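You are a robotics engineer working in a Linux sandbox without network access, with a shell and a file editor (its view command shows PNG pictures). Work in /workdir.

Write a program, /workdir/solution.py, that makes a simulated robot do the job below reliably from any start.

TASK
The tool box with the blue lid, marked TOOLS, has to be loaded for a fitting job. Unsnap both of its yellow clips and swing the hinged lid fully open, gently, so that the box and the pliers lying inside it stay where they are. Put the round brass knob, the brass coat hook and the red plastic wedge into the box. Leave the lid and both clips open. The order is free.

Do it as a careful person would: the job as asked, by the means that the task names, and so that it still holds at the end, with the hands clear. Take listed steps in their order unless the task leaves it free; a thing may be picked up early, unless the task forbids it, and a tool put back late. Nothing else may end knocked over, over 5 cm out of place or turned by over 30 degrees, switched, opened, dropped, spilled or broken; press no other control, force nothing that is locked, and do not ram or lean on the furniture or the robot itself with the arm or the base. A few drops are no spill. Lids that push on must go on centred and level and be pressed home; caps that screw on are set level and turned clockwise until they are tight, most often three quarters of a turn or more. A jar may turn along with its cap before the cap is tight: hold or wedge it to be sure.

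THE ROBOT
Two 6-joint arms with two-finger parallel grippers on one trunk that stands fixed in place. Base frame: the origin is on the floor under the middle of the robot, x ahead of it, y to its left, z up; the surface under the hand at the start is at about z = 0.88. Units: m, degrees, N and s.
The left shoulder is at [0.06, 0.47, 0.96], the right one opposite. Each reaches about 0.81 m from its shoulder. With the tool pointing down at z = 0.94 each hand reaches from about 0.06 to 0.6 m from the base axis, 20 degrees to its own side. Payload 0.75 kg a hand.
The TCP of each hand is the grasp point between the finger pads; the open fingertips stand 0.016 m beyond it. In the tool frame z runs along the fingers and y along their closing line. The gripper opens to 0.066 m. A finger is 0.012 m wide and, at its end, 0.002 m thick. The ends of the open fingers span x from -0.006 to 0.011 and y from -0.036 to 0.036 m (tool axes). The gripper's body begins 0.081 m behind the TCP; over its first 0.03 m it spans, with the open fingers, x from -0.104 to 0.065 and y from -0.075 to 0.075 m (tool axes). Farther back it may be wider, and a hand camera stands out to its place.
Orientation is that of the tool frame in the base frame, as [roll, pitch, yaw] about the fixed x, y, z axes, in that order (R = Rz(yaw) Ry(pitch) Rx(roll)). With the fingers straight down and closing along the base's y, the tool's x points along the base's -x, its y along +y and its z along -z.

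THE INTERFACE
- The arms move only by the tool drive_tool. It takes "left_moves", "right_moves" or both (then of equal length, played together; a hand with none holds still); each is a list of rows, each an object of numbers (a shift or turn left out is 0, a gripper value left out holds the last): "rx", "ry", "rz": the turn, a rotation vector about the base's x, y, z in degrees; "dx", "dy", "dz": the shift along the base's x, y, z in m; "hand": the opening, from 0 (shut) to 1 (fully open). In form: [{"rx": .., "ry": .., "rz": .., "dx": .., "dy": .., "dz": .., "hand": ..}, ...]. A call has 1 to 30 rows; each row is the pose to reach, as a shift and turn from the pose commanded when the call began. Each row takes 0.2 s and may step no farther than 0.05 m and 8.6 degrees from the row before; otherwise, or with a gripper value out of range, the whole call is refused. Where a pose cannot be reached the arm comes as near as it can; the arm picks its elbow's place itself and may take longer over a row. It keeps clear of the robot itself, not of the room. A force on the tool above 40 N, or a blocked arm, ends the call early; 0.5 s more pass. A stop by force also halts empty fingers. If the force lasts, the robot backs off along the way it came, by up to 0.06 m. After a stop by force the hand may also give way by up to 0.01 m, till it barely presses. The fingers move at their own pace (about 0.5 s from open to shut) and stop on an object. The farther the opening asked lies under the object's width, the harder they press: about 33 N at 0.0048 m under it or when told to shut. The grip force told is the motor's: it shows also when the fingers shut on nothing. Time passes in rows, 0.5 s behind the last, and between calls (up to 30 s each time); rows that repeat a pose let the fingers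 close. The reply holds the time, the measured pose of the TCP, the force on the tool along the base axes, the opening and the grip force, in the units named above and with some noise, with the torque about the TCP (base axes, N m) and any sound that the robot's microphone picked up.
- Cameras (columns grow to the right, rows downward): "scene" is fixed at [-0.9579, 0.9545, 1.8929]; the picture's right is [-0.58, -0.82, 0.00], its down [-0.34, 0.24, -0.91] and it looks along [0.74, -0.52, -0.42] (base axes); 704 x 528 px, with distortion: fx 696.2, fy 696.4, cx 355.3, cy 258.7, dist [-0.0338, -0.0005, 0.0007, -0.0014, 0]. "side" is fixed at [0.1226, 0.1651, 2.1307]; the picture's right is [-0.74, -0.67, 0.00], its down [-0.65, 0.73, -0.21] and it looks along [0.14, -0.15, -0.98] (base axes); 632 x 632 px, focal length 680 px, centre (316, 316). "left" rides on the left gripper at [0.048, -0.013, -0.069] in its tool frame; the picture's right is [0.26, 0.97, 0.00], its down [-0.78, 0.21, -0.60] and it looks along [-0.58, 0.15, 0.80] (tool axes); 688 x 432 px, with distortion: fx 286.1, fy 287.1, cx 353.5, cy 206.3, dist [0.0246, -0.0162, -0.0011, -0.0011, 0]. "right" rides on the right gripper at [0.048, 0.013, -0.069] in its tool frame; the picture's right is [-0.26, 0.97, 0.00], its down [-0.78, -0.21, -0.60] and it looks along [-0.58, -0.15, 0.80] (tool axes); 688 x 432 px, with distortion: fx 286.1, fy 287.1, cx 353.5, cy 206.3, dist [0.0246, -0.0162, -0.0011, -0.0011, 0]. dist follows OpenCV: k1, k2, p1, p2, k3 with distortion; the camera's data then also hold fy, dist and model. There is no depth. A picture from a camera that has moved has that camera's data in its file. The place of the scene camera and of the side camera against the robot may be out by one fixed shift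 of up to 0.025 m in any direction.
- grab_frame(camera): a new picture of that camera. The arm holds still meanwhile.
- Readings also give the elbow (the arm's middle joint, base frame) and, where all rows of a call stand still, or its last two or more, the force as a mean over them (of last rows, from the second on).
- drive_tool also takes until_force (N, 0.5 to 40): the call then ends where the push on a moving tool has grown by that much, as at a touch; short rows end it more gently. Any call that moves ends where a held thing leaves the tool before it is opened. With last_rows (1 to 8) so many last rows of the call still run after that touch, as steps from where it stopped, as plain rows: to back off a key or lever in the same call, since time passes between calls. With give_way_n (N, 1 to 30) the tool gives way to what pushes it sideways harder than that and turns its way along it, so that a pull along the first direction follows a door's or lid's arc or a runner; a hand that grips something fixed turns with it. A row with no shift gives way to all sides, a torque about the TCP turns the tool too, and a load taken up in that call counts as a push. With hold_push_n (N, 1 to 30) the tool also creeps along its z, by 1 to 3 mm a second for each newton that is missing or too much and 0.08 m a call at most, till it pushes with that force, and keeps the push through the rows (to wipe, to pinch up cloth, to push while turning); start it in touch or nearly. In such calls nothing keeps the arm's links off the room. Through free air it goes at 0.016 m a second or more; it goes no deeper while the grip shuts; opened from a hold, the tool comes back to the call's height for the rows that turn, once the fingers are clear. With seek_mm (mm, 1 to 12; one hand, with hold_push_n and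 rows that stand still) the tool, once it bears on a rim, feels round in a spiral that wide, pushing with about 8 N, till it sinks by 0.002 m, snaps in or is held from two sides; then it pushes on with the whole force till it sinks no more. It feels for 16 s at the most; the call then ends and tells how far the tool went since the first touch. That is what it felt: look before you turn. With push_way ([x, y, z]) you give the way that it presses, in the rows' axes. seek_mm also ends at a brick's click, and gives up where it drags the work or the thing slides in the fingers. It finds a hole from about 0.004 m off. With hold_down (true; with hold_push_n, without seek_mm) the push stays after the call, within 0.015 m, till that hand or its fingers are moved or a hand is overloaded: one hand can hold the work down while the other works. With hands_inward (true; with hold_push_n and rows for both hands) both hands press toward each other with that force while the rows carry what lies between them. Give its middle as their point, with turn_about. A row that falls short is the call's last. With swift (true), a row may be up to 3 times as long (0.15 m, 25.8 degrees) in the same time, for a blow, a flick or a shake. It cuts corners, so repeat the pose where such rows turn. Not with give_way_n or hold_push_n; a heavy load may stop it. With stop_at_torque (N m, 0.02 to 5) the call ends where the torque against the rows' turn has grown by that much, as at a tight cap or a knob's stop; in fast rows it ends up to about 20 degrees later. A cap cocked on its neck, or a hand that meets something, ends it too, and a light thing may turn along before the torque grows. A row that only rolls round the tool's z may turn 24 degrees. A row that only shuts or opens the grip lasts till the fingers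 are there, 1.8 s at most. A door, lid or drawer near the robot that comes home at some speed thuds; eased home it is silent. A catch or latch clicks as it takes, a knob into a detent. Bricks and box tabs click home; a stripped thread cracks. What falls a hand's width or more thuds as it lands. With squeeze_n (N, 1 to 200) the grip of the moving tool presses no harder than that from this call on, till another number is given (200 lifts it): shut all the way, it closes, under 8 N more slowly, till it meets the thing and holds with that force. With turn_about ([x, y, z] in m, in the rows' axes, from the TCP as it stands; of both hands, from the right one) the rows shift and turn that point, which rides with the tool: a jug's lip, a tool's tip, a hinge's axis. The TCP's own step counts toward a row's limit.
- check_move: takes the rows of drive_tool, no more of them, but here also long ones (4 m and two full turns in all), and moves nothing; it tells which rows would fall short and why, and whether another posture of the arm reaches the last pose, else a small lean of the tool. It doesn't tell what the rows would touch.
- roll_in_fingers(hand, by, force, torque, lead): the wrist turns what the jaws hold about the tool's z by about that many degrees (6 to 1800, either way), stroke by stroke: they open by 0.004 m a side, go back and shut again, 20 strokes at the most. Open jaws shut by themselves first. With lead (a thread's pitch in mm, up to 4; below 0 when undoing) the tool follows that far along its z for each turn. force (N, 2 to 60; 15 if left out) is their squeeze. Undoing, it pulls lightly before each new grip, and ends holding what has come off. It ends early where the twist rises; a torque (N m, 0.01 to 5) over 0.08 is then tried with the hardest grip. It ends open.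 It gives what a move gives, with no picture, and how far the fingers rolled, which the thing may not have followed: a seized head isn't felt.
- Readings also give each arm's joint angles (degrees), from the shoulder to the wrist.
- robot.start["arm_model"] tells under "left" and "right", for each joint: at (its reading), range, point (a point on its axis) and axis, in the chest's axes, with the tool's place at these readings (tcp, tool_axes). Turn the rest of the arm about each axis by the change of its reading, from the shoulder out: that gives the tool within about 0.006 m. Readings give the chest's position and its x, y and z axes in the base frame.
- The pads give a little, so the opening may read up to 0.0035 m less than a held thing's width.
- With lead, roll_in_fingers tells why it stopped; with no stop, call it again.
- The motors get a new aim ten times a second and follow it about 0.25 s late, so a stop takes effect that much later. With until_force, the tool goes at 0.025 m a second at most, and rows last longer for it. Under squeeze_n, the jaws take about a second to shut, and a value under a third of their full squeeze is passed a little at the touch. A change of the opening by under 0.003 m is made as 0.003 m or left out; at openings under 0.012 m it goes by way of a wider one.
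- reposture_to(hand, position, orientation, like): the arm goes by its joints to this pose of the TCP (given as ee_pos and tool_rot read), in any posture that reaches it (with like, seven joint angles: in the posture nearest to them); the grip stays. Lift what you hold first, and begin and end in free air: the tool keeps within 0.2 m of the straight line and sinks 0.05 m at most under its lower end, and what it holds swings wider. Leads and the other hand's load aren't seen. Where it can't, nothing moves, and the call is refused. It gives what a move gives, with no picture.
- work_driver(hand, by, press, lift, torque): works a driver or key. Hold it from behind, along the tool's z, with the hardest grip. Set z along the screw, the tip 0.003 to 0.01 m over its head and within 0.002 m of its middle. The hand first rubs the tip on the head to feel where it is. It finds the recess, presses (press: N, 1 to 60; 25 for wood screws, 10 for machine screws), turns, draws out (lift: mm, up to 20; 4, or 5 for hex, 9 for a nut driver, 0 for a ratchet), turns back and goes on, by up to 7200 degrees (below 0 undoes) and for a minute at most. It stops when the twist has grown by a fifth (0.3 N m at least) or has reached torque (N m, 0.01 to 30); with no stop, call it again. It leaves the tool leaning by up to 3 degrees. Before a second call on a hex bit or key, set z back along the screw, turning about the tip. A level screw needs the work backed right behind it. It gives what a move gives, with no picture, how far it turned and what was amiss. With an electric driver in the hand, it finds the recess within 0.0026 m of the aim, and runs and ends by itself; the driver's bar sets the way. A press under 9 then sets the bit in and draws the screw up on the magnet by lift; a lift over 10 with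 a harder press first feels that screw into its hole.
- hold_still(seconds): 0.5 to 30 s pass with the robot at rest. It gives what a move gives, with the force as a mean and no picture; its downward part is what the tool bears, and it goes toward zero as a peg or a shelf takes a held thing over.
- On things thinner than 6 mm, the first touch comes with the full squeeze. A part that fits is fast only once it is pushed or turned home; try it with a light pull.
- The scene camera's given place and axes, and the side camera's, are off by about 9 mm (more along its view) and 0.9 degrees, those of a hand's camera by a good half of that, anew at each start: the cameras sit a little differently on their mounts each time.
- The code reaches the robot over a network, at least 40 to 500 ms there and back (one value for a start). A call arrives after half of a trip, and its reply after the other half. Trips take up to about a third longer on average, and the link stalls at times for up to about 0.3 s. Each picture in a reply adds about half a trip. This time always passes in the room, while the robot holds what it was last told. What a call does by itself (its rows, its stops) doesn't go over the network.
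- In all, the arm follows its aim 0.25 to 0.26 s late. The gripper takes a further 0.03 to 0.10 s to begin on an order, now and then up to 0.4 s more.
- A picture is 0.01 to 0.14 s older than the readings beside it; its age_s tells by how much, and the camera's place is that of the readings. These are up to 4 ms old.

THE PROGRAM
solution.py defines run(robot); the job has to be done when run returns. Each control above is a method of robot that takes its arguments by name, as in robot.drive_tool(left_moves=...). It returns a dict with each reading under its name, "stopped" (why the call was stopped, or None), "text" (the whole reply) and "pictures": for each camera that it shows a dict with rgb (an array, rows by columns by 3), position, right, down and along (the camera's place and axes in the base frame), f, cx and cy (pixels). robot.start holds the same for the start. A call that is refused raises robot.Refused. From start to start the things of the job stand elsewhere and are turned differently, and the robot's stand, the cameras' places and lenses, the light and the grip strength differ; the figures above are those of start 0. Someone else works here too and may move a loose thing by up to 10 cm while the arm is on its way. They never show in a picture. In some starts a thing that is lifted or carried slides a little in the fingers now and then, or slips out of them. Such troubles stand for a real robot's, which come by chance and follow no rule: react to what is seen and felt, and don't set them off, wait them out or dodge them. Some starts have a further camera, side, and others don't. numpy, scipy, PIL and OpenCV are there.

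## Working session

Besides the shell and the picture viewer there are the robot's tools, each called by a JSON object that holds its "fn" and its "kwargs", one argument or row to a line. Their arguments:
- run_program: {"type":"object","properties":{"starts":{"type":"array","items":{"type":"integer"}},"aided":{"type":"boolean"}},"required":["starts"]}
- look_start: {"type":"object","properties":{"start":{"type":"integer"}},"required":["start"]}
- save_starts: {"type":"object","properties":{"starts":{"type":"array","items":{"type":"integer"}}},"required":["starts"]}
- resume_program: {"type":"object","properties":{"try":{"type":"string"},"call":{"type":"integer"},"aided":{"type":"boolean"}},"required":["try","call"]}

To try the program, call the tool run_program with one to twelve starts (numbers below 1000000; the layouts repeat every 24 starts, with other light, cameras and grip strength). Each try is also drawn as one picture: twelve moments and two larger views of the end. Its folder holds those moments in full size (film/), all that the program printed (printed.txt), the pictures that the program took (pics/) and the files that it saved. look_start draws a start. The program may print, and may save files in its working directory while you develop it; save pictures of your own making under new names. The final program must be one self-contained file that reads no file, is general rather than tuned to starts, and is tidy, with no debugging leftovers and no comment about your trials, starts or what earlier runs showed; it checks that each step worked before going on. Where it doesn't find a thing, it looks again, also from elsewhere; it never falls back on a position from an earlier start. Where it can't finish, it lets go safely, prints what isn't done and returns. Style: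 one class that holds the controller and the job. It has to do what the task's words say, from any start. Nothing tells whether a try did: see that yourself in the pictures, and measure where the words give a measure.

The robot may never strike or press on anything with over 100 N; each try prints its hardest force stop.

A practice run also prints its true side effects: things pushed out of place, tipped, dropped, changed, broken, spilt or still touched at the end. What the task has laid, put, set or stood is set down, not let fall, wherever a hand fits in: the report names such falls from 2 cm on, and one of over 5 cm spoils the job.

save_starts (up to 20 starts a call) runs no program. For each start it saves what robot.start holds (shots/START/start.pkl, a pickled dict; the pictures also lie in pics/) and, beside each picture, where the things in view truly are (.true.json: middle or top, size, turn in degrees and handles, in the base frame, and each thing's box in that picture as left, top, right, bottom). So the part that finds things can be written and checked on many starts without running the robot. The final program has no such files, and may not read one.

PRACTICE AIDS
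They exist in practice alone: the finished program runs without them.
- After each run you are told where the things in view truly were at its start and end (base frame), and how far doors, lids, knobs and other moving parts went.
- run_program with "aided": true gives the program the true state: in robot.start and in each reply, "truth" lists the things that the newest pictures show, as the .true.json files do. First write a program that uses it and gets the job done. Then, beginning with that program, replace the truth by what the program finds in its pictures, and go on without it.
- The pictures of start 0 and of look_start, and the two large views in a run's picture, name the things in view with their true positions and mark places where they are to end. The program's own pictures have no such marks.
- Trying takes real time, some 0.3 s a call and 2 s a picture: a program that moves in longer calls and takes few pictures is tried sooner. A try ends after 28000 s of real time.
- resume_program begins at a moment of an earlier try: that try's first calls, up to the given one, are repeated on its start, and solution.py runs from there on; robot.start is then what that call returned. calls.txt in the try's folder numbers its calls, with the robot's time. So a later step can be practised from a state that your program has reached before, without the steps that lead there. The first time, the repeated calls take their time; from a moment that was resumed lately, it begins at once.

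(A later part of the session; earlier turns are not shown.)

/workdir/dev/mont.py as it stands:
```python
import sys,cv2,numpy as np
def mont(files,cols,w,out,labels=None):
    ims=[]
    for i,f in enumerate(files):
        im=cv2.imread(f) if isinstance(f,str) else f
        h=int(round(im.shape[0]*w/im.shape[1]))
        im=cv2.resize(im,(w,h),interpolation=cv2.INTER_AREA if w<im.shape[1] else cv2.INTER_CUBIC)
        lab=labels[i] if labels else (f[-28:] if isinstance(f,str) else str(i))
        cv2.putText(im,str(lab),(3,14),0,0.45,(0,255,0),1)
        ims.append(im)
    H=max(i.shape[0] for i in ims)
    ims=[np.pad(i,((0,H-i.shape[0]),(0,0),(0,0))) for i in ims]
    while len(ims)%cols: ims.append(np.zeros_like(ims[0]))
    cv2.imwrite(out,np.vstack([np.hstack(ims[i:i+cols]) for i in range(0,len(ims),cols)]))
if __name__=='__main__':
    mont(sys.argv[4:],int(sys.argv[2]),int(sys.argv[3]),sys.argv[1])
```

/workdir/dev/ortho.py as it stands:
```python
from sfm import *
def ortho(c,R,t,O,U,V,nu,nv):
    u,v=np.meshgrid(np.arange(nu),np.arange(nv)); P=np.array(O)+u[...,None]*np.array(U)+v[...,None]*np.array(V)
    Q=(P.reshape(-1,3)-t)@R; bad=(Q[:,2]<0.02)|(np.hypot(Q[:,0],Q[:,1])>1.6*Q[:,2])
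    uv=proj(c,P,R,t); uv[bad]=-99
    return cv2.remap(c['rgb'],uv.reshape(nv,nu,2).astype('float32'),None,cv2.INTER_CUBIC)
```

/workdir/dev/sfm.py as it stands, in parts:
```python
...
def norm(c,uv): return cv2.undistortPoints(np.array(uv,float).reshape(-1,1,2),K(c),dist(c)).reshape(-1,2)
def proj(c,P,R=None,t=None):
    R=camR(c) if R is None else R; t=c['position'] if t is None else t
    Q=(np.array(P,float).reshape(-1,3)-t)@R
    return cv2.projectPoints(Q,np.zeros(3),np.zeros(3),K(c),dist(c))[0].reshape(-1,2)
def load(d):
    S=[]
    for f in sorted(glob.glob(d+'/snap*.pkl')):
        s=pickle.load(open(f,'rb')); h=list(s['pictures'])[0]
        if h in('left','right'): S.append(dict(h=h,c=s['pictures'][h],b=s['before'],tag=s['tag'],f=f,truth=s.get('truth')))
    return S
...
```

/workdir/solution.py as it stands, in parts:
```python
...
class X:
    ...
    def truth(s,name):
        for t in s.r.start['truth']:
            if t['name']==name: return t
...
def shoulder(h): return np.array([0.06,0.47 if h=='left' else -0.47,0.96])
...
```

View /workdir/runs/008_start10/pics/000_side.png

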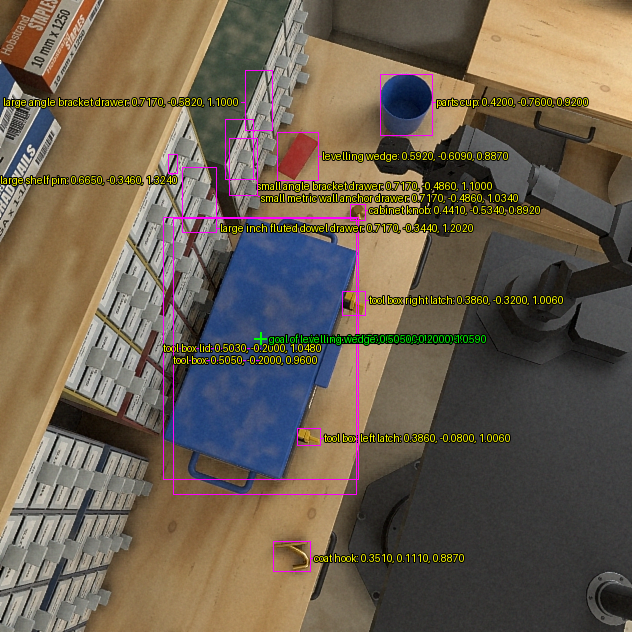

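```bash
cd /workdir; cat dev/geo1.py | head -30; cat > dev/close1.py <<'E'
from sfm import *
from mont import mont
import json
ims=[];lab=[]
for d in ('004_start4','004_start1'):
    S=load('runs/'+d); o=pickle.load(open('dev/'+d+'.sfm','rb'))
    T={t['name']:t for s in S for t in (s['truth'] or [])}
    for n in ('coat hook','cabinet knob','levelling wedge'):
        c=np.array(T[n]['centre']); L=[]
        for i,s in enumerate(S):
            Q=(c-o['tw'][i])@o['Rw'][i]
            if Q[2]<=0: continue
            uv=proj(s['c'],c,o['Rw'][i],o['tw'][i])[0]
            if 40<uv[0]<650 and 30<uv[1]<400 and s['c']['rgb'][int(uv[1])-8:int(uv[1])+8,int(uv[0])-8:int(uv[0])+8,0].mean()>100: L.append((Q[2],i,uv))
        for z,i,uv in sorted(L)[:(4 if n=='coat hook' else 2)]:
            r=0.06/z*286; M=np.array([[150/r,0,150-uv[0]*150/r],[0,150/r,150-uv[1]*150/r]])
            ims.append(cv2.warpAffine(S[i]['c']['rgb'][...,::-1].copy(),M,(300,300),flags=cv2.INTER_CUBIC)); lab.append(f'{i} {z:.2f} {T[n]["yaw"]}')
mont(ims,4,300,'dev/m1.png',lab)
E
python3 dev/close1.py
```

```text
from ortho import *
from errfit import model
from mont import mont
S=load('runs/004_start4'); o=pickle.load(open('dev/004_start4.sfm','rb'))
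G=rv([0.3,0.2,0.1]); tw=0.992*(o['tw']-[0.4,0,1])@G.T+[0.4,0,1]+np.array([0.2,0.8,0.8])/1000; Rw=G@o['Rw']
b=np.array([0.41,0.073,0.0])
def grid(im,u0,du,v0,dv,st):
    im=np.ascontiguousarray((255*(im/255.)**0.7).astype('uint8')[...,::-1])
    for k in range(-600,1300,st):
        u=(k/1000-u0)/du; v=(k/1000-v0)/dv
        if 0<=u<im.shape[1]: cv2.line(im,(round(u),0),(round(u),8),(0,255,0),1); cv2.putText(im,str(k),(round(u)-12,30),0,0.35,(0,255,0),1)
        if 0<=v<im.shape[0]: cv2.line(im,(0,round(v)),(8,round(v)),(0,255,0),1); cv2.putText(im,str(k),(10,round(v)+4),0,0.35,(0,255,0),1)
    return im
def view(i,kind,val,u0,v0,res,nu,nv,st=20):
    if kind=='x': im=ortho(S[i]['c'],Rw[i],tw[i],b+[val,u0,v0],[0,-res,0],[0,0,-res],nu,nv); return grid(im,u0,-res,v0,-res,st)
    if kind=='z': im=ortho(S[i]['c'],Rw[i],tw[i],b+[v0,u0,val],[0,-res,0],[-res,0,0],nu,nv); return grid(im,u0,-res,v0,-res,st)
    if kind=='y': im=ortho(S[i]['c'],Rw[i],tw[i],b+[u0,val,v0],[res,0,0],[0,0,-res],nu,nv); return grid(im,u0,res,v0,-res,st)
if __name__=='__main__':
    a=np.hstack([view(21,'x',-0.1,0.22,1.08,0.0005,880,400),view(21,'y',-0.118,-0.16,1.07,0.0003,400,400,10)])
    c=np.hstack([view(13,'z',1.056,0.22,0.05,0.0005,880,400),view(21,'y',0.118,-0.16,1.07,0.0003,400,400,10)])
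    d=np.hstack([view(43,'z',1.056,0.22,0.05,0.0005,880,400),view(45,'x',-0.118,-0.06,1.07,0.0003,400,400,10)])
    cv2.imwrite('dev/m1.png',np.vstack([a,c,d]))
    print(tw[[21,13,43,45]]-b)
```

View /workdir/dev/m1.png

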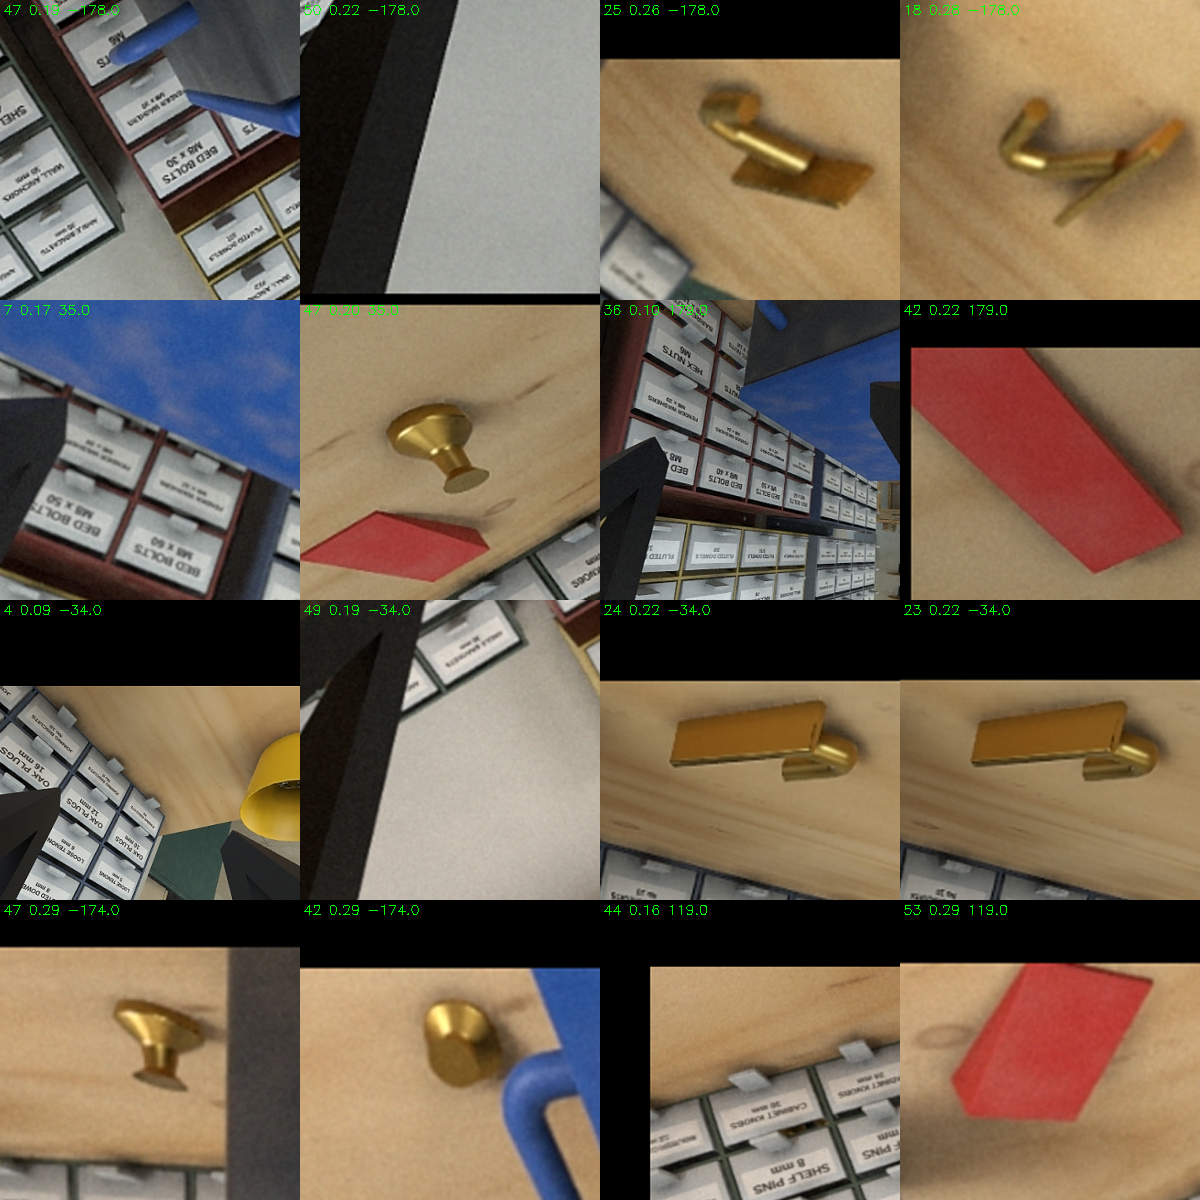

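```bash
cd /workdir; cat > src/a_head.py <<'E'
"""Opens the tool box with the blue lid and sets the knob, the coat hook and the wedge into it.

Lengths are in metres and angles in radians, in the robot's base frame. The box's own frame has
its origin on the bench under its middle, x toward the hinge and y along the hinge.
"""
import itertools

import cv2
import numpy as np
from scipy.sparse.csgraph import dijkstra
from scipy.spatial.transform import Rotation

DEG = np.pi / 180
X, Y, Z = np.eye(3)
HANDS = ("left", "right")
BENCH = 0.88

# The arms. A posture is six joint angles, counted the same way round on both arms.
UPPER_ARM = np.array([0.06, 0.0, 0.3])
FOREARM, WRIST_TO_TCP, TIP, FULL_OPENING = 0.3, 0.1997, 0.016, 0.066
WRIST_TO_TOOL = np.array([Z, Y, -X])
LOWEST = np.array([-170, -98, 16, -165, 14, -168]) * DEG
HIGHEST = np.array([170, 66, 160, 165, 120, 168]) * DEG
MIRROR = {"left": np.ones(6), "right": np.array([-1, 1, 1, -1, 1, -1])}
REST = np.array([0, -19, 91, 0, 109, 0]) * DEG
SURVEY = np.array([
    [90, -60, 130, -75, 90, -90], [40, -25, 85, -60, 110, -95], [10, -15, 65, -60, 110, -60],
    [-25, -20, 105, -70, 35, -75], [-55, -20, 105, 5, 30, -65], [-65, 0, 85, 55, 80, -95],
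    [-60, 0, 50, 15, 95, -60], [-55, -30, 100, 30, 90, 10], [-85, -10, 100, 85, 90, 90]]) * DEG
# Likely size of an arm's errors: six joint zeros, then the shift and turn of its camera's mount.
ERROR_SPREAD = np.r_[np.array([0.6, 0.6, 0.6, 2.5, 2.5, 2.5]) * DEG, [0.006] * 3, [0.6 * DEG] * 3]
# The gripper as spheres (x, y, z, radius) in the tool frame; a finger's y counts from its pad.
FINGER = np.array([[x, 0.001 + 0.22 * back, TIP - back, 0.001 + 0.22 * back]
                   for back in (0.001, 0.008, 0.016, 0.027, 0.04, 0.058, 0.078) for x in (-0.005, 0.007)])
PALM = np.array([[x, y, -0.096, 0.016] for x in (-0.01, 0.01) for y in np.linspace(-0.06, 0.06, 7)]
                + [[0.046, y, -0.078, 0.019] for y in (-0.014, 0.014)] + [[0.03, 0, -0.098, 0.022]]
                + [[-0.083, y, -0.106, 0.026] for y in (-0.008, 0.008)] + [[-0.05, 0, -0.112, 0.026]]
                + [[0, 0, z, 0.036] for z in (-0.125, -0.15, -0.175)])

# The tool box.
HALF_DEPTH, HALF_LENGTH, HEIGHT, WALL = 0.1, 0.1925, 0.16, 0.005
HINGE = np.array([0.104, 0.0, HEIGHT])
LID_RADIUS, LID_THICKNESS, LID_OPEN = 0.208, 0.016, 100 * DEG
TAB_RADIUS, TAB_STEP = 0.229, 0.009
CLIP_PIVOT, CLIP_OPEN, FIN_FRONT = np.array([-0.116, 0.12, 0.12]), 90 * DEG, -0.139


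def unit(vector):
    return vector / np.linalg.norm(vector, axis=-1, keepdims=True)


def turn(axis, angle):
    """Rotation matrices about the x (0), y (1) or z (2) axis."""
    i, j = (axis + 1) % 3, (axis + 2) % 3
    matrix = np.zeros(np.shape(angle) + (3, 3))
    matrix[..., axis, axis] = 1
    matrix[..., i, i] = matrix[..., j, j] = np.cos(angle)
    matrix[..., j, i], matrix[..., i, j] = np.sin(angle), -np.sin(angle)
    return matrix


def frame(z, x):
    """The axes with z as given and x as near as can be to the given one."""
    z = unit(z)
    y = unit(np.cross(z, x))
    return np.stack([np.cross(y, z), y, z], axis=-1)


def flip(matrix):
    return np.swapaxes(matrix, -1, -2)


def apply(matrix, vector):
    return (matrix @ np.asarray(vector)[..., None])[..., 0]


def grid(*ranges):
    return np.array(list(itertools.product(*ranges)), float)


def block(low, high, origin=np.zeros(3), axes=np.eye(3)):
    """A cuboid (middle, axes, half sizes) from two corners given in some frame."""
    low, high = np.array(low, float), np.array(high, float)
    return origin + axes @ (low + high) / 2, axes, abs(high - low) / 2


def distance_to(blocks, points):
    """The signed distance from each point to the nearest of the cuboids."""
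    nearest = np.full(points.shape[:-1], np.inf)
    for middle, axes, half in blocks:
        x, y, z = np.moveaxis(abs((points - middle) @ axes) - half, -1, 0)
        outside = np.sqrt(np.maximum(x, 0) ** 2 + np.maximum(y, 0) ** 2 + np.maximum(z, 0) ** 2)
        nearest = np.minimum(nearest, outside + np.minimum(np.maximum(np.maximum(x, y), z), 0))
    return nearest

E
cat > src/b_arm.py <<'E'

class ToolBoxJob:
    """The controller and the job. A step that cannot be carried out raises RuntimeError."""

    def __init__(self, robot):
        self.robot = robot
        self.state = robot.start
        self.random = np.random.default_rng(0)
        chest = np.array(self.state["chest position"])
        self.shoulder = {hand: chest + self.state["arm_model"][hand]["point"][1] for hand in HANDS}
        self.error = {hand: np.zeros(12) for hand in HANDS}
        self.aim = {hand: self.motors(hand) for hand in HANDS}
        self.load = {hand: np.zeros((0, 4)) for hand in HANDS}
        self.wall = None
        self.box = None
        self.lid = 0.0
        self.clips = {1: 0.0, -1: 0.0}
        self.cups = []
        self.found = {}
        self.contents = []

    # ---------------------------------------------------------------- kinematics

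    def forward(self, hand, posture):
        """TCP, tool axes, elbow and wrist for one posture or an array of them."""
        q = np.moveaxis(posture, -1, 0)
        upper = turn(2, q[0]) @ turn(1, q[1])
        fore = upper @ turn(1, q[2] - np.pi / 2)
        axes = fore @ turn(0, q[3]) @ turn(1, q[4]) @ turn(0, q[5]) @ WRIST_TO_TOOL
        elbow = self.shoulder[hand] + upper @ UPPER_ARM
        wrist = elbow + FOREARM * fore[..., 0]
        return wrist + WRIST_TO_TCP * axes[..., 2], axes, elbow, wrist

    def inverse(self, hand, tcp, axes):
        """The postures for tool poses; for a pose out of reach the arm is left stretched."""
        x, y, z = np.moveaxis(tcp - WRIST_TO_TCP * axes[..., 2] - self.shoulder[hand], -1, 0)
        out, upper = np.hypot(x, y), np.linalg.norm(UPPER_ARM)
        span = np.hypot(out, z)
        bend = np.arccos(np.clip((upper ** 2 + span ** 2 - FOREARM ** 2) / (2 * upper * span), -1, 1))
        swing, lift = np.arctan2(y, x), np.arctan2(out, z) - bend - np.arctan2(UPPER_ARM[0], UPPER_ARM[2])
        elbow = turn(1, lift) @ UPPER_ARM
        pitch = np.arctan2(elbow[..., 2] - z, out - elbow[..., 0])
        m = flip(turn(2, swing) @ turn(1, pitch)) @ axes @ WRIST_TO_TOOL.T
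        return np.stack([swing, lift, pitch - lift + np.pi / 2, np.arctan2(m[..., 1, 0], -m[..., 2, 0]),
                         np.arccos(np.clip(m[..., 0, 0], -1, 1)), np.arctan2(m[..., 0, 1], m[..., 0, 2])], -1)

    @staticmethod
    def slack(posture):
        """How far postures keep from the joint limits and from folding the hand onto the forearm."""
        limits = np.minimum(posture - LOWEST, HIGHEST - posture).min(-1)
        return np.minimum(limits, np.maximum(140 * DEG - abs(posture[..., 5]), 90 * DEG - posture[..., 4]))

    def motors(self, hand):
        axes = Rotation.from_euler("xyz", self.state[hand + "_tool_rot"], degrees=True).as_matrix()
        return self.inverse(hand, np.array(self.state[hand + "_ee_pos"]), axes)

    def posture(self, hand):
        return self.motors(hand) + self.error[hand][:6]

    def pose(self, hand):
        return self.forward(hand, self.posture(hand))[:2]

    def width(self, hand):
        return self.state[hand + "_width"]

    # ---------------------------------------------------------------- room to move

    def box_frame(self, box=None):
        x, y, yaw = self.box if box is None else box
        return np.array([x, y, BENCH]), turn(2, yaw)

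    def lid_frame(self, angle, box=None):
        origin, axes = self.box_frame(box)
        return origin + axes @ HINGE, axes @ turn(1, angle)

    def box_blocks(self, lid=True, clips=True):
        place = self.box_frame()
        blocks = []
        for side in (1, -1):
            blocks += [
                block([side * (HALF_DEPTH - WALL), -HALF_LENGTH, 0], [side * HALF_DEPTH, HALF_LENGTH, HEIGHT], *place),
                block([-HALF_DEPTH, side * (HALF_LENGTH - WALL), 0], [HALF_DEPTH, side * HALF_LENGTH, HEIGHT], *place),
                block([-0.055, side * HALF_LENGTH, 0.105], [0.055, side * 0.246, 0.119], *place)]
            if clips:
                top, outer = (0.13, 0.178) if self.clips[side] > 75 * DEG else (0.178, 0.178)
                blocks.append(block([FIN_FRONT, side * 0.085, 0.085], [-HALF_DEPTH, side * outer, top], *place))
        if lid:
            place = self.lid_frame(self.lid)
            blocks += [block([-LID_RADIUS, -0.196, 0], [0, 0.196, LID_THICKNESS], *place),
                       block([-TAB_RADIUS, -0.04, TAB_STEP], [-LID_RADIUS, 0.04, LID_THICKNESS], *place)]
        return blocks

    def room_blocks(self, without=None):
        """The drawer fronts, the robot's own stand and whatever is on the bench beside the box."""
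        blocks = [block([self.wall, -2, 0], [2, 2, 2]), block([-0.3, -0.04, 0], [-0.08, 0.04, 2])]
        blocks += [block([-0.14, -0.09, -0.2], [0.08, 0.09, 0.02], self.shoulder[hand]) for hand in HANDS]
        for x, y in self.cups:
            blocks += [block([-0.05, -0.029, 0], [0.05, 0.029, 0.08], np.array([x, y, BENCH]), turn(2, angle * DEG))
                       for angle in (0, 60, 120)]
        return blocks + [self.outline(name) for name in self.found if name != without]

    def clearance(self, hand, postures, blocks, opening=FULL_OPENING, load=None, tips_down=False):
        """The least gap to the blocks and the bench in each posture; tips_down lets the tips touch the bench."""
        finger = FINGER + [0, opening / 2, 0, 0]
        spheres = np.vstack([PALM, finger, finger * [1, -1, 1, 1], self.load[hand] if load is None else load])
        tcp, axes, elbow, wrist = self.forward(hand, postures)
        forearm = wrist[:, None] + (elbow - wrist)[:, None] * np.linspace(0, 1, 7)[:, None]
        centres = np.concatenate([forearm, tcp[:, None] + spheres[:, :3] @ flip(axes)], axis=1)
        radii = np.r_[np.full(7, 0.04), spheres[:, 3]]
        height = (centres[..., 2] - radii - BENCH)[:, :7 + len(PALM) if tips_down else None]
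        return np.minimum((distance_to(blocks, centres) - radii).min(1), height.min(1))

    def route(self, hand, goal):
        """Postures that lead from the present one to the goal, well clear of everything."""
        blocks, start = self.room_blocks() + self.box_blocks(), self.posture(hand)
        ends = np.array([start, goal])
        end_gaps, end_slack = self.clearance(hand, ends, blocks, self.width(hand)), min(self.slack(ends).min(), 0)
        end_tcps, end_axes = self.forward(hand, ends)[:2]

        def free(a, b):
            path = np.linspace(a, b, 3 + int(abs(b - a).max() / (2 * DEG)))
            away = np.linalg.norm(self.forward(hand, path)[0][:, None] - end_tcps, axis=2)
            needed = np.minimum((end_gaps - 0.25 * abs(end_gaps) - 0.002 + 0.2 * away).min(1), 0.035)
            return (self.slack(path).min() >= end_slack - 1e-6
                    and (self.clearance(hand, path, blocks, self.width(hand)) >= needed).all())

        if free(start, goal):
            return [goal]
        shifts = grid((0, -0.04, -0.09), (0,), (0, 0.05, 0.1, 0.16, 0.22))[1:, None]
        raised = self.inverse(hand, end_tcps + shifts, end_axes).reshape(-1, 6)
        for spread in (15 * DEG, 30 * DEG):
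            strewn = start + (goal - start) * self.random.random((250, 1)) + self.random.normal(0, spread, (250, 6))
            nodes = np.vstack([raised, REST, strewn])
            nodes = nodes[(self.slack(nodes) > 0) & (self.clearance(hand, nodes, blocks, self.width(hand)) > 0.02)]
            nodes = np.vstack([ends, nodes[:70]])
            cost = 0.3 + np.linalg.norm((nodes[:, None] - nodes) * [2, 2, 2, 1, 1, 0.5], axis=2)
            checked = {}
            while True:
                before = dijkstra(cost, indices=1, return_predecessors=True)[1]
                if before[0] < 0:
                    break
                chain = [0]
                while chain[-1] != 1:
                    chain.append(before[chain[-1]])
                for i, j in zip(chain, chain[1:]):
                    if (i, j) not in checked:
                        checked[i, j] = checked[j, i] = free(nodes[i], nodes[j])
                    if not checked[i, j]:
                        cost[i, j] = cost[j, i] = 0
                        break
                else:
                    return list(nodes[chain[1:]])
        raise RuntimeError(f"the {hand} arm has no free way")

    # ---------------------------------------------------------------- moving

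    def drive(self, paths, opening=None, step=0.035, **options):
        """Plays motor postures, for one hand or both; tells whether the call ran to its end."""
        fine = {hand: np.vstack([self.aim[hand]] + [np.linspace(a, b, 21)[1:] for a, b in
                                                   zip([self.aim[hand], *path], path)]) for hand, path in paths.items()}
        effort = 1e-6
        for hand, path in fine.items():
            tcp, axes = self.forward(hand, path)[:2]
            turned = Rotation.from_matrix(axes[1:] @ flip(axes[:-1])).magnitude()
            effort = np.maximum(effort, np.max([np.linalg.norm(np.diff(tcp, axis=0), axis=1) / step,
                                                turned / (7 * DEG), abs(np.diff(path, axis=0)).max(1) / (9 * DEG)], 0))
        clock = np.r_[0, np.cumsum(effort)]
        ticks = np.linspace(0, clock[-1], int(np.ceil(clock[-1])) + 1)[1:]
        for part in np.array_split(ticks, int(np.ceil(len(ticks) / 25))):
            moves = {}
            for hand, path in fine.items():
                rows = np.stack([np.interp(part, clock, joint) for joint in path.T], axis=1)
                tcp, axes = self.forward(hand, np.vstack([self.aim[hand], rows]))[:2]
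                values = np.c_[tcp - tcp[0], Rotation.from_matrix(axes @ axes[0].T).as_rotvec(degrees=True)][1:]
                grip = {} if opening is None else {"hand": float(np.clip(opening / FULL_OPENING, 0, 1))}
                moves[hand + "_moves"] = [dict(zip(("dx", "dy", "dz", "rx", "ry", "rz"), row), **grip)
                                          for row in values.tolist()]
                self.aim[hand] = rows[-1]
            self.state = self.robot.drive_tool(**moves, **options)
            if self.state["stopped"]:
                self.aim.update({hand: self.motors(hand) for hand in paths})
                return False
        return True

    def grip(self, hand, opening):
        self.drive({hand: [self.aim[hand]]}, opening)
        return self.width(hand)

    def travel(self, hand, goal, step=0.035):
        if not self.drive({hand: [q - self.error[hand][:6] for q in self.route(hand, goal)]}, step=step):
            raise RuntimeError(f"the {hand} arm was stopped: {self.state['stopped']}")

    def settle(self, hand, tcp, axes, within=0.0015):
        """Takes up what the soft joints have left between the tool and a pose in free air."""
        goal = self.inverse(hand, tcp, axes)
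        for _ in range(4):
            if np.linalg.norm(self.pose(hand)[0] - tcp) < within:
                break
            self.drive({hand: [self.aim[hand] + goal - self.posture(hand)]})

    def slide(self, hand, tcp, axes, step=0.012, keep=True):
        """Moves the tool along a straight line."""
        start, start_axes = self.pose(hand)
        share = np.linspace(0, 1, 9)[1:, None]
        between = Rotation.from_rotvec(share * Rotation.from_matrix(axes @ start_axes.T).as_rotvec()).as_matrix()
        path = self.inverse(hand, start + share * (tcp - start), between @ start_axes)
        lead = self.aim[hand] - self.posture(hand) if keep else -self.error[hand][:6]
        return self.drive({hand: list(path + lead)}, step=step)

E
cat > src/c_cal.py <<'E'
    # ---------------------------------------------------------------- cameras

    def view(self, hand, picture=None):
        """A picture of a hand camera, freed of distortion, with the camera's nominal place on the tool."""
        picture = picture or self.robot.grab_frame(camera=hand)["pictures"][hand]
        lens = np.array([[picture["f"], 0, picture["cx"]], [0, picture.get("fy", picture["f"]), picture["cy"]], Z])
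        rgb = np.ascontiguousarray(picture["rgb"], np.uint8)
        maps = cv2.initUndistortRectifyMap(lens, np.array(picture.get("dist", [0.0] * 5)), None, lens,
                                           rgb.shape[1::-1], cv2.CV_32FC1)
        motors = self.motors(hand)
        tcp, axes = self.forward(hand, motors)[:2]
        return {"hand": hand, "motors": motors, "lens": lens, "opening": self.width(hand),
                "rgb": cv2.remap(rgb, *maps, cv2.INTER_CUBIC, borderMode=cv2.BORDER_REPLICATE),
                "mount": (picture["position"] - tcp) @ axes,
                "mount axes": axes.T @ frame(np.array(picture["along"]), np.array(picture["right"]))}

    def camera(self, view, error=None):
        """The true place and axes of the camera that took a view."""
        error = self.error[view["hand"]] if error is None else error
        tcp, axes = self.forward(view["hand"], view["motors"] + error[:6])[:2]
        return (tcp + axes @ (view["mount"] + error[6:9]),
                axes @ Rotation.from_rotvec(error[9:]).as_matrix() @ view["mount axes"])

    @staticmethod
    def matches(views):
        """Features that two views share: the views' numbers and the two rays in camera axes."""
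        sift, features, shared = cv2.SIFT_create(900, contrastThreshold=0.02), [], []
        for view in views:
            grey = cv2.cvtColor(view["rgb"], cv2.COLOR_RGB2GRAY)
            bright = cv2.medianBlur(grey, 9) > 0.35 * np.percentile(grey, 95)
            points, looks = sift.detectAndCompute(grey, cv2.erode(bright.astype(np.uint8), np.ones((7, 7))))
            if len(points) > 20:
                pixels = np.array([(*point.pt, 1) for point in points]) - [0.25, 0.25, 0]
                features.append((unit(pixels @ np.linalg.inv(view["lens"]).T), np.sqrt(looks / looks.sum(1)[:, None])))
            else:
                features.append(None)
        for i, j in itertools.combinations([k for k, found in enumerate(features) if found], 2):
            unlike = 1 - features[i][1] @ features[j][1].T
            best, two = unlike.argmin(1), np.partition(unlike, 1, axis=1)[:, :2]
            good = (unlike.argmin(0)[best] == np.arange(len(best))) & (two[:, 0] < 0.6 * two[:, 1])
            shared.append(np.c_[np.tile([i, j], (good.sum(), 1)), features[i][0][good], features[j][0][best[good]]])
        shared = np.vstack(shared)
        return shared[:, :2].astype(int).T, shared[:, 2:].reshape(-1, 2, 3).transpose(1, 0, 2)

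    def calibrate(self, views):
        """Finds each arm's errors, such that the rays of shared features meet, and the drawer fronts."""
        pairs, rays = self.matches(views)
        spread = np.tile(ERROR_SPREAD, 2)

        def meet(scaled):
            errors = dict(zip(HANDS, (scaled * spread).reshape(2, 12)))
            places, axes = map(np.array, zip(*(self.camera(view, errors[view["hand"]]) for view in views)))
            (a, b), base = apply(axes[pairs], rays), places[pairs[1]] - places[pairs[0]]
            normal = np.cross(a, b)
            miss = (normal * base).sum(1) / np.sqrt((np.cross(a, base) ** 2 + np.cross(b, base) ** 2).sum(1) + 1e-9)
            depths = [(np.cross(base, ray) * normal).sum(1) / ((normal ** 2).sum(1) + 1e-9) for ray in (b, a)]
            return miss, np.array(depths), places[pairs[0]] + depths[0][:, None] * a

        scaled = np.zeros(24)
        for tolerance in np.geomspace(3 * DEG, 0.07 * DEG, 22):
            miss, depths, points = meet(scaled)
            near = (depths.min(0) > 0.1) & (depths.max(0) < 1.0) & (points[:, 2] > BENCH - 0.1)
            weight = near / (tolerance * (1 + (miss / (2 * tolerance)) ** 2)) * 0.4
            slope = np.array([meet(scaled + 1e-4 * e)[0] - miss for e in np.eye(24)]).T / 1e-4 * weight[:, None]
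            information = slope.T @ slope + np.eye(24)
            scaled -= np.linalg.solve(information, slope.T @ (miss * weight) + scaled)
        self.error = dict(zip(HANDS, (scaled * spread).reshape(2, 12)))
        good = near & (abs(miss) < 3 * tolerance)
        upright = points[good & (points[:, 2] > BENCH + 0.02), 0]
        self.report = (good.sum(), near.sum(), np.sqrt(np.diag(np.linalg.inv(information))).round(2))
        self.wall = np.median(upright) - 0.017
        return good.sum() > 400

    def survey(self):
        """Looks round with both hands, which also calibrates them."""
        views = [self.view(hand, self.state["pictures"][hand]) for hand in HANDS]
        for posture in SURVEY:
            if not self.drive({hand: [posture * MIRROR[hand]] for hand in HANDS}, FULL_OPENING):
                raise RuntimeError("the arms were stopped while looking round")
            views += [self.view(hand) for hand in HANDS]
        self.drive({hand: [REST] for hand in HANDS})
        if not self.calibrate(views):
            raise RuntimeError("the cameras could not be calibrated")
        return views

    def look(self, hand, target, way, distance, spread=20 * DEG):
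        """Takes a view of a point, from about that far along about that way; None if the arm can't."""
        blocks = self.room_blocks() + self.box_blocks()
        ways = unit(unit(way) + self.random.normal(0, spread * 0.7, (700, 3)))
        axes = frame(ways, self.random.normal(size=(700, 3)))
        tcps = target - axes @ [-0.15 * distance, 0, distance]
        postures = self.inverse(hand, tcps, axes)
        usable = self.slack(postures) > 4 * DEG
        postures, ways, eyes = postures[usable], ways[usable], (tcps + axes @ [0.048, 0, -0.069])[usable]
        sight = eyes[:, None] + (target - eyes)[:, None] * np.linspace(0, 0.88, 24)[:, None]
        usable = (self.clearance(hand, postures, blocks) > 0.03) & (distance_to(self.box_blocks(), sight).min(1) > 0.008)
        if not usable.any():
            return None
        cost = np.arccos(ways @ unit(way)) / spread + 0.4 * np.linalg.norm(postures - self.posture(hand), axis=1)
        self.travel(hand, postures[usable][cost[usable].argmin()])
        return self.view(hand)

E
cat > dev/rec.py <<'E'

import pickle
np.set_printoptions(precision=4, suppress=True, linewidth=170)
class Dev(ToolBoxJob):
    def __init__(s,robot):
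        ToolBoxJob.__init__(s,robot); s.moves=[]; s.nv=0; s.tag=''; s.truth={}; s.note(robot.start); s.truth0=dict(s.truth)
        g=robot.grab_frame
    def note(s,r):
        for t in r.get('truth',[]): s.truth[t['name']]=t
    def view(s,hand,picture=None):
        seen=[]
        if picture is None:
            r=s.robot.grab_frame(camera=hand); s.note(r); picture=r['pictures'][hand]; seen=[t['name'] for t in r.get('truth',[])]
        v=ToolBoxJob.view(s,hand,picture)
        d={k:x for k,x in v.items() if k in('hand','motors','lens','opening','mount','mount axes')}
        d.update(png=cv2.imencode('.png',v['rgb'])[1],tag=s.tag,truth={k:t for k,t in s.truth.items() if 'drawer' not in k},seen=seen,error=s.error,wall=s.wall,box=s.box,lid=s.lid,clips=dict(s.clips),time=s.state['time_s'],cups=s.cups)
        pickle.dump(d,open(f'view{s.nv:03d}.pkl','wb')); v['n']=s.nv; s.nv+=1
        return v
    def drive(s,paths,opening=None,step=0.035,**o):
        b={h:(s.aim[h],s.motors(h)) for h in paths}
        ok=ToolBoxJob.drive(s,paths,opening,step,**o)
        for h in paths: s.moves.append(dict(hand=h,tag=s.tag,aim0=b[h][0],q0=b[h][1],path=np.array(paths[h]),aim=s.aim[h],q=s.motors(h),F=s.state[h+'_force'],T=s.state[h+'_torque'],w=s.width(h),ok=ok))
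        pickle.dump(s.moves,open('moves.pkl','wb'))
        extra=[x for x in s.state['text'].split('\n') if x and not x.startswith(('left','right','chest','time'))]
        if extra or not ok: print('  !',s.tag,s.state['time_s'],s.state['stopped'],extra)
        return ok
    def say(s,h,*a):
        print(s.tag,h[0],'t',s.state['time_s'],'p',s.pose(h)[0],'F',s.state[h+'_force'],'w',s.width(h),*a)
    def tb(s):
        T=s.truth; return [T['tool box']['centre'][:2],T['tool box']['yaw']]+[T['tool box '+n]['now'] for n in('left latch','right latch','lid')]
E
cat > dev/exp1.py <<'E'
    def outline(s,name):
        t=s.truth[name]; h=np.array(t['size'])/2
        return block(-h,h,np.array(t['centre']),turn(2,t['yaw']*DEG))
    def sync(s):
        t=s.truth['tool box']; s.box=np.array([*t['centre'][:2],(t['yaw']+90)*DEG])
def run(robot):
    s=Dev(robot); s.tag='survey'; V=s.survey()
    print('cal',s.report[:2],'wall',s.wall); print(s.report[2])
    for h in HANDS: e=s.error[h]; print(h,(e[:6]/DEG).round(2),(e[6:9]*1000).round(1),(e[9:]/DEG).round(2))
    s.sync(); s.cups=[s.truth[n]['centre'][:2] for n in('parts cup','screw cup') if n in s.truth]; s.found={n:1 for n in('coat hook','cabinet knob','levelling wedge')}
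    for n,h in(('coat hook','left'),('cabinet knob','right'),('levelling wedge','right')):
        s.tag=n
        for way,d in (([0,0,-1],0.08),([1,0,-1],0.08),([0,-1 if h=='left' else 1,-1],0.1)):
            v=s.look(h,np.array(s.truth[n]['centre']),np.array(way,float),d); s.say(h,v is not None)
    for h,side in(('left',1),('right',-1)):
        s.tag='clip'; o,A=s.box_frame()
        s.look(h,o+A@[-0.11,side*0.08,0.15],A@[1,0,-1],0.15); s.sync(); o,A=s.box_frame()
        tcp=o+A@[FIN_FRONT+0.001,side*0.12,0.12]; opts=[]
        for up in(1,-1):
            R=turn(2,s.box[2])@turn(0,-side*np.linspace(0,100,11)*DEG)@frame(X,up*Z)
            q=s.inverse(h,tcp,R); q0=s.inverse(h,tcp-0.045*A[:,0],R[[0,-1]]); Q=np.vstack([q0[:1],q,q0[1:]])
            opts.append((s.slack(Q).min()/DEG if abs(np.diff(Q,axis=0)).max()<1 else -99,s.clearance(h,Q,s.room_blocks()+s.box_blocks(clips=False),0.03).min(),up,R,Q))
        print([x[:3] for x in opts],(opts[0][4][[0,-1]]/DEG).round()); _,_,up,R,Q=max(opts,key=lambda x:x[0])
        s.grip(h,0.035); s.travel(h,Q[0]); s.settle(h,tcp-0.045*A[:,0],R[0]); s.view(h)
        s.slide(h,tcp-0.012*A[:,0],R[0]); s.say(h); s.settle(h,tcp-0.012*A[:,0],R[0]); s.slide(h,tcp,R[0]); s.say(h,tcp)
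        s.grip(h,0); s.say(h); lead=s.aim[h]-Q[1]
        s.drive({h:list(Q[2:6]+lead)}); s.say(h,s.state[h+'_torque']); s.drive({h:list(Q[6:-1]+lead)}); s.say(h,s.state[h+'_torque'])
        s.grip(h,0.035); s.slide(h,tcp-0.06*A[:,0],R[-1],keep=False); s.grip(h,1); s.view(h); s.clips[side]=CLIP_OPEN; s.say(h,s.tb())
        s.travel(h,REST)
    s.tag='lid'; h='left' if s.box[1]>0 else 'right'; side=1 if h=='left' else -1; o,A=s.box_frame()
    s.look(h,o+A@[-0.11,0,0.15],A@[1,0,-1],0.15); s.sync(); o,A=s.box_frame()
    def at(a,r,d,yaw,up):
        H,L=s.lid_frame(a); R=turn(2,s.box[2]+yaw)@turn(1,0.2*a)@frame(X,up*Y); return H+L@[-r,0,d]-TIP*R[:,2],R
    opts=[]
    for yaw in (0,10,20,30,40):
        for up in(1,-1):
            P=[at(a*DEG,0.219,0.005,-side*yaw*DEG,up) for a in range(0,91,10)]; P=[(P[0][0]-0.05*A[:,0],P[0][1])]+P+[at(a*DEG,0.17,0,-side*yaw*DEG,up) for a in(70,100)]
            Q=np.array([s.inverse(h,*p) for p in P]); sl=s.slack(Q).min()/DEG if abs(np.diff(Q,axis=0)).max()<1 else -99
            c=s.clearance(h,Q,s.room_blocks()+s.box_blocks(lid=False),0).min(); opts.append((min(sl,20)-0.3*yaw+min(c,0.012)*3000,round(sl),round(c,3),yaw,up))
    print([x[1:] for x in opts]); _,_,_,yaw,up=max(opts); yaw*=-side*DEG; print('yaw',yaw/DEG,up)
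    def polar():
        p,R=s.pose(h); H,L=s.lid_frame(0); d=(p+TIP*R[:,2]-H)@L; return np.arctan2(d[2],-d[0]),np.hypot(d[0],d[2])
    s.grip(h,0); p,R=at(0,0.216,-0.012,yaw,up); s.travel(h,s.inverse(h,p-0.045*A[:,0],R)); s.settle(h,p-0.045*A[:,0],R); s.slide(h,p,R); s.settle(h,p,R); s.say(h,polar())
    dr=0
    for a in (6,12,20,30,40,50,60,70,80,88):
        s.slide(h,*at(a*DEG,0.218+dr,0.005,yaw,up),keep=False); b,r=polar(); dr+=0.7*(0.218-r)
        r_=s.robot.grab_frame(camera='scene') if a in(30,60,88) else None
        if r_: s.note(r_)
        s.say(h,a,round(b/DEG,1),round(r,4),s.tb() if r_ else '')
    p,R=s.pose(h); s.slide(h,p-0.05*A[:,0]+0.012*Z,R,keep=False); s.note(s.robot.grab_frame(camera='scene')); s.say(h,s.tb())
    s.slide(h,*at(72*DEG,0.17,0,yaw,up),keep=False); da=0
    top=min(100,90+np.arcsin(np.clip((s.wall-0.002-s.lid_frame(0)[0][0]-0.016)/0.229,-1,1))/DEG)
    for a in (86,92,top-3,top,top):
        if a>top: continue
        s.slide(h,*at(a*DEG+da,0.17,0,yaw,up),keep=False); b,r=polar(); da+=np.clip(a*DEG-b,-DEG,2*DEG); s.say(h,a,round(b/DEG,1),round(r,4))
    s.slide(h,*at(72*DEG,0.17,0,yaw,up),keep=False); s.lid=top*DEG; s.grip(h,1); s.view(h); s.say(h,s.tb())
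    s.tag='inside'
    for hh,sd in((h,side),('left' if h=='right' else 'right',-side)):
        s.look(hh,o+[0,0,0.01],np.array([0.1,-sd*0.2,-1]),0.22); s.look(hh,o+A@[-0.0,0,0.15],A@[1,-sd*0.5,-0.7],0.22); s.travel(hh,REST)
    print(s.tb(),[(k,t['centre'],t['size'],t['yaw']) for k,t in s.truth.items() if 'plier' in k])
E
cat src/a_head.py src/b_arm.py src/c_cal.py dev/rec.py dev/exp1.py > solution.py; python3 -c "import solution"
```

```text
(no output)
```

{"fn": "run_program", "kwargs": {
  "starts": [4],
  "aided": true
}}

```text
start 4: the program ran to its end; ended at 207 s after 134 calls; force stops 0; side effects: none; picture: runs/009_start4/film.png
truly, at the start (base frame, m): tool box left latch middle [0.291, 0.193, 1.006], turned to 0.0 degrees (shut 0.0, open 90.0); tool box right latch middle [0.291, -0.047, 1.006], turned to 0.0 degrees (shut 0.0, open 90.0); tool box lid middle [0.408, 0.073, 1.048], turned to -0.0 degrees (shut 0.0, open 100.0); cabinet knob middle [0.358, -0.26, 0.892], turned 35.0 degrees; tool box middle [0.41, 0.073, 0.96], turned -90.0 degrees; coat hook middle [0.331, 0.36, 0.887], turned -178.0 degrees; levelling wedge middle [0.443, -0.337, 0.887], turned 179.0 degrees; parts cup middle [0.37, -0.56, 0.92], turned -90.0 degrees; screw cup middle [0.37, 0.633, 0.92], turned -90.0 degrees; large angle bracket middle [0.635, -0.365, 1.102], turned 9.0 degrees; large angle bracket middle [0.633, -0.401, 1.102], turned -172.0 degrees; small wire connector drawer middle [0.667, 0.478, 1.202], slid to 0.0 (shut 0.0, open 0.111); small metric fluted dowel drawer middle [0.667, 0.478, 1.1], slid to 0.0 (shut 0.0, open 0.111); small metric wire connector drawer middle [0.667, -0.478, 1.1], slid to 0.0 (shut 0.0, open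 0.111); medium wire connector drawer middle [0.667, 0.382, 1.202], slid to 0.0 (shut 0.0, open 0.111); medium metric fluted dowel drawer middle [0.667, 0.382, 1.1], slid to -0.0 (shut 0.0, open 0.111)
truly, at the end (base frame, m): tool box left latch middle [0.291, 0.192, 1.0], turned to 90.0 degrees (shut 0.0, open 90.0); tool box right latch middle [0.295, -0.06, 1.0], turned to 90.0 degrees (shut 0.0, open 90.0); tool box lid middle [0.41, 0.068, 1.048], turned to -0.0 degrees (shut 0.0, open 100.0); cabinet knob middle [0.358, -0.26, 0.892], turned 35.0 degrees; tool box middle [0.412, 0.068, 0.96], turned -89.0 degrees; coat hook middle [0.331, 0.36, 0.887], turned -178.0 degrees; levelling wedge middle [0.443, -0.337, 0.887], turned 179.0 degrees; parts cup middle [0.37, -0.56, 0.92], turned -90.0 degrees; screw cup middle [0.37, 0.633, 0.92], turned -90.0 degrees; large angle bracket middle [0.635, -0.365, 1.102], turned 9.0 degrees; large angle bracket middle [0.633, -0.401, 1.102], turned -172.0 degrees; small metric wire connector drawer middle [0.667, -0.478, 1.1], slid to 0.0 (shut 0.0, open 0.111); small wire connector drawer middle [0.667, 0.478, 1.202], slid to 0.0 (shut 0.0, open 0.111); small metric fluted dowel drawer middle [0.667, 0.478, 1.1], slid to 0.0 (shut 0.0, open 0.111); large angle bracket drawer middle [0.667, -0.382, 1.1], slid to 0.0 (shut 0.0, open 0.111); large metric wire connector drawer middle [0.667, -0.574, 1.1], slid to 0.0 (shut 0.0, open 0.111)
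truly, parts that move: tool box left latch turns from 0 (shut) to 90 (open) degrees: 0 at the start, 0 to 90 on the way, 90 at the end; tool box right latch turns from 0 (shut) to 90 (open) degrees: 0 at the start, 0 to 90 on the way, 90 at the end; tool box lid turns from 0 (shut) to 100 (open) degrees: -0 at the start, -0 to 56.4 on the way, -0 at the end; small wire connector drawer slides from 0 (shut) to 111 (open) mm: 0 at the start, 0 to 0 on the way, 0 at the end; small metric fluted dowel drawer slides from 0 (shut) to 111 (open) mm: 0 at the start, 0 to 0 on the way, 0 at the end; small metric wire connector drawer slides from 0 (shut) to 111 (open) mm: 0 at the start, 0 to 0 on the way, 0 at the end; medium wire connector drawer slides from 0 (shut) to 111 (open) mm: 0 at the start, 0 to 0 on the way, 0 at the end; medium metric fluted dowel drawer slides from 0 (shut) to 111 (open) mm: -0 at the start, -0 to -0 on the way, -0 at the end

clip r t 126.1 p [ 0.2734 -0.0496  0.9981] F [-2.2, 8.3, -0.1] w 0.0058
clip r t 127.9 p [ 0.2733 -0.0479  0.9977] F [1.3, 14.8, 0.4] w 0.0058 [-0.08, -0.2, -0.33]
clip r t 130.3 p [ 0.2735 -0.0468  1.0003] F [1.0, 10.2, -1.7] w 0.0073 [-0.67, 0.3, 0.27]
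clip r t 134.5 p [ 0.2136 -0.0521  0.9972] F [0.2, 0.2, 0.7] w 0.066 [[0.411, 0.069], -89.0, 90.0, 90.0, -0.0]
[(10, np.float64(0.015), 0, 1), (-99, np.float64(0.015), 0, -1), (30, np.float64(0.014), 10, 1), (-99, np.float64(0.014), 10, -1), (28, np.float64(0.013), 20, 1), (-99, np.float64(0.014), 20, -1), (14, np.float64(0.012), 30, 1), (-99, np.float64(0.013), 30, -1), (2, np.float64(0.009), 40, 1), (-99, np.float64(0.005), 40, -1)]
yaw -10.0 1
lid l t 154.5 p [0.2839 0.0698 1.0268] F [1.5, -12.7, -6.9] w 0.0 (np.float64(-0.061172531672985024), np.float64(0.21570275416133863))
lid l t 155.9 p [0.2835 0.0697 1.0461] F [0.5, 1.9, -12.6] w 0.0 6 1.4 0.2158 
lid l t 157.5 p [0.2854 0.0689 1.0687] F [0.1, 1.3, -12.7] w 0.0 12 7.4 0.2157 
lid l t 159.3 p [0.2922 0.0668 1.0983] F [-1.8, 0.1, -11.4] w 0.0 20 15.3 0.2148 
lid l t 161.0 p [0.3075 0.064  1.1339] F [-0.6, 0.2, -11.6] w 0.0 30 25.6 0.2128 [[0.412, 0.067], -89.0, 90.0, 90.0, 24.1]
lid l t 162.9 p [0.3268 0.0614 1.1656] F [-2.4, -1.8, -10.6] w 0.0 40 35.4 0.2121 
lid l t 164.9 p [0.3522 0.0623 1.2036] F [-3.8, 5.6, -9.4] w 0.0 50 47.4 0.2179 
lid l t 166.7 p [0.3852 0.0695 1.2396] F [-7.4, 14.4, -8.5] w 0.0 60 59.7 0.227 [[0.412, 0.067], -89.0, 90.0, 90.0, 56.1]
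  ! lid 168.2 None ['heard: thud']
lid l t 168.2 p [0.4254 0.071  1.2514] F [-8.8, 15.6, -10.0] w 0.0 70 70.3 0.2203 
lid l t 169.6 p [0.4642 0.0692 1.2591] F [-11.2, 16.9, -13.5] w 0.0 80 80.6 0.2175 
lid l t 170.9 p [0.4961 0.0701 1.2622] F [-14.9, 19.1, -14.6] w 0.0 88 89.0 0.2172 [[0.412, 0.067], -89.0, 90.0, 90.0, -0.0]
lid l t 172.6 p [0.4527 0.058  1.2532] F [14.2, -21.1, 12.3] w 0.0 [[0.412, 0.067], -89.0, 90.0, 90.0, -0.0]
lid l t 176.4 p [0.4858 0.0715 1.207 ] F [-10.5, 15.7, -8.5] w 0.0 86 85.0 0.1627
lid l t 177.7 p [0.5072 0.0706 1.2082] F [-12.6, 18.4, -10.6] w 0.0 92 92.5 0.163
lid l t 178.8 p [0.5207 0.0708 1.207 ] F [-14.3, 17.7, -10.8] w 0.0 97 97.2 0.1627
lid l t 179.8 p [0.5283 0.071  1.2055] F [-14.4, 18.5, -11.6] w 0.0 100 100.0 0.1623
lid l t 180.8 p [0.5291 0.0699 1.2056] F [-14.8, 18.1, -10.4] w 0.0 100 100.2 0.1624
lid l t 184.1 p [0.4509 0.0645 1.1856] F [8.7, -12.8, 2.1] w 0.0656 [[0.412, 0.067], -89.0, 90.0, 90.0, -0.0]
[[0.412, 0.068], -89.0, 90.0, 90.0, -0.0] []
```

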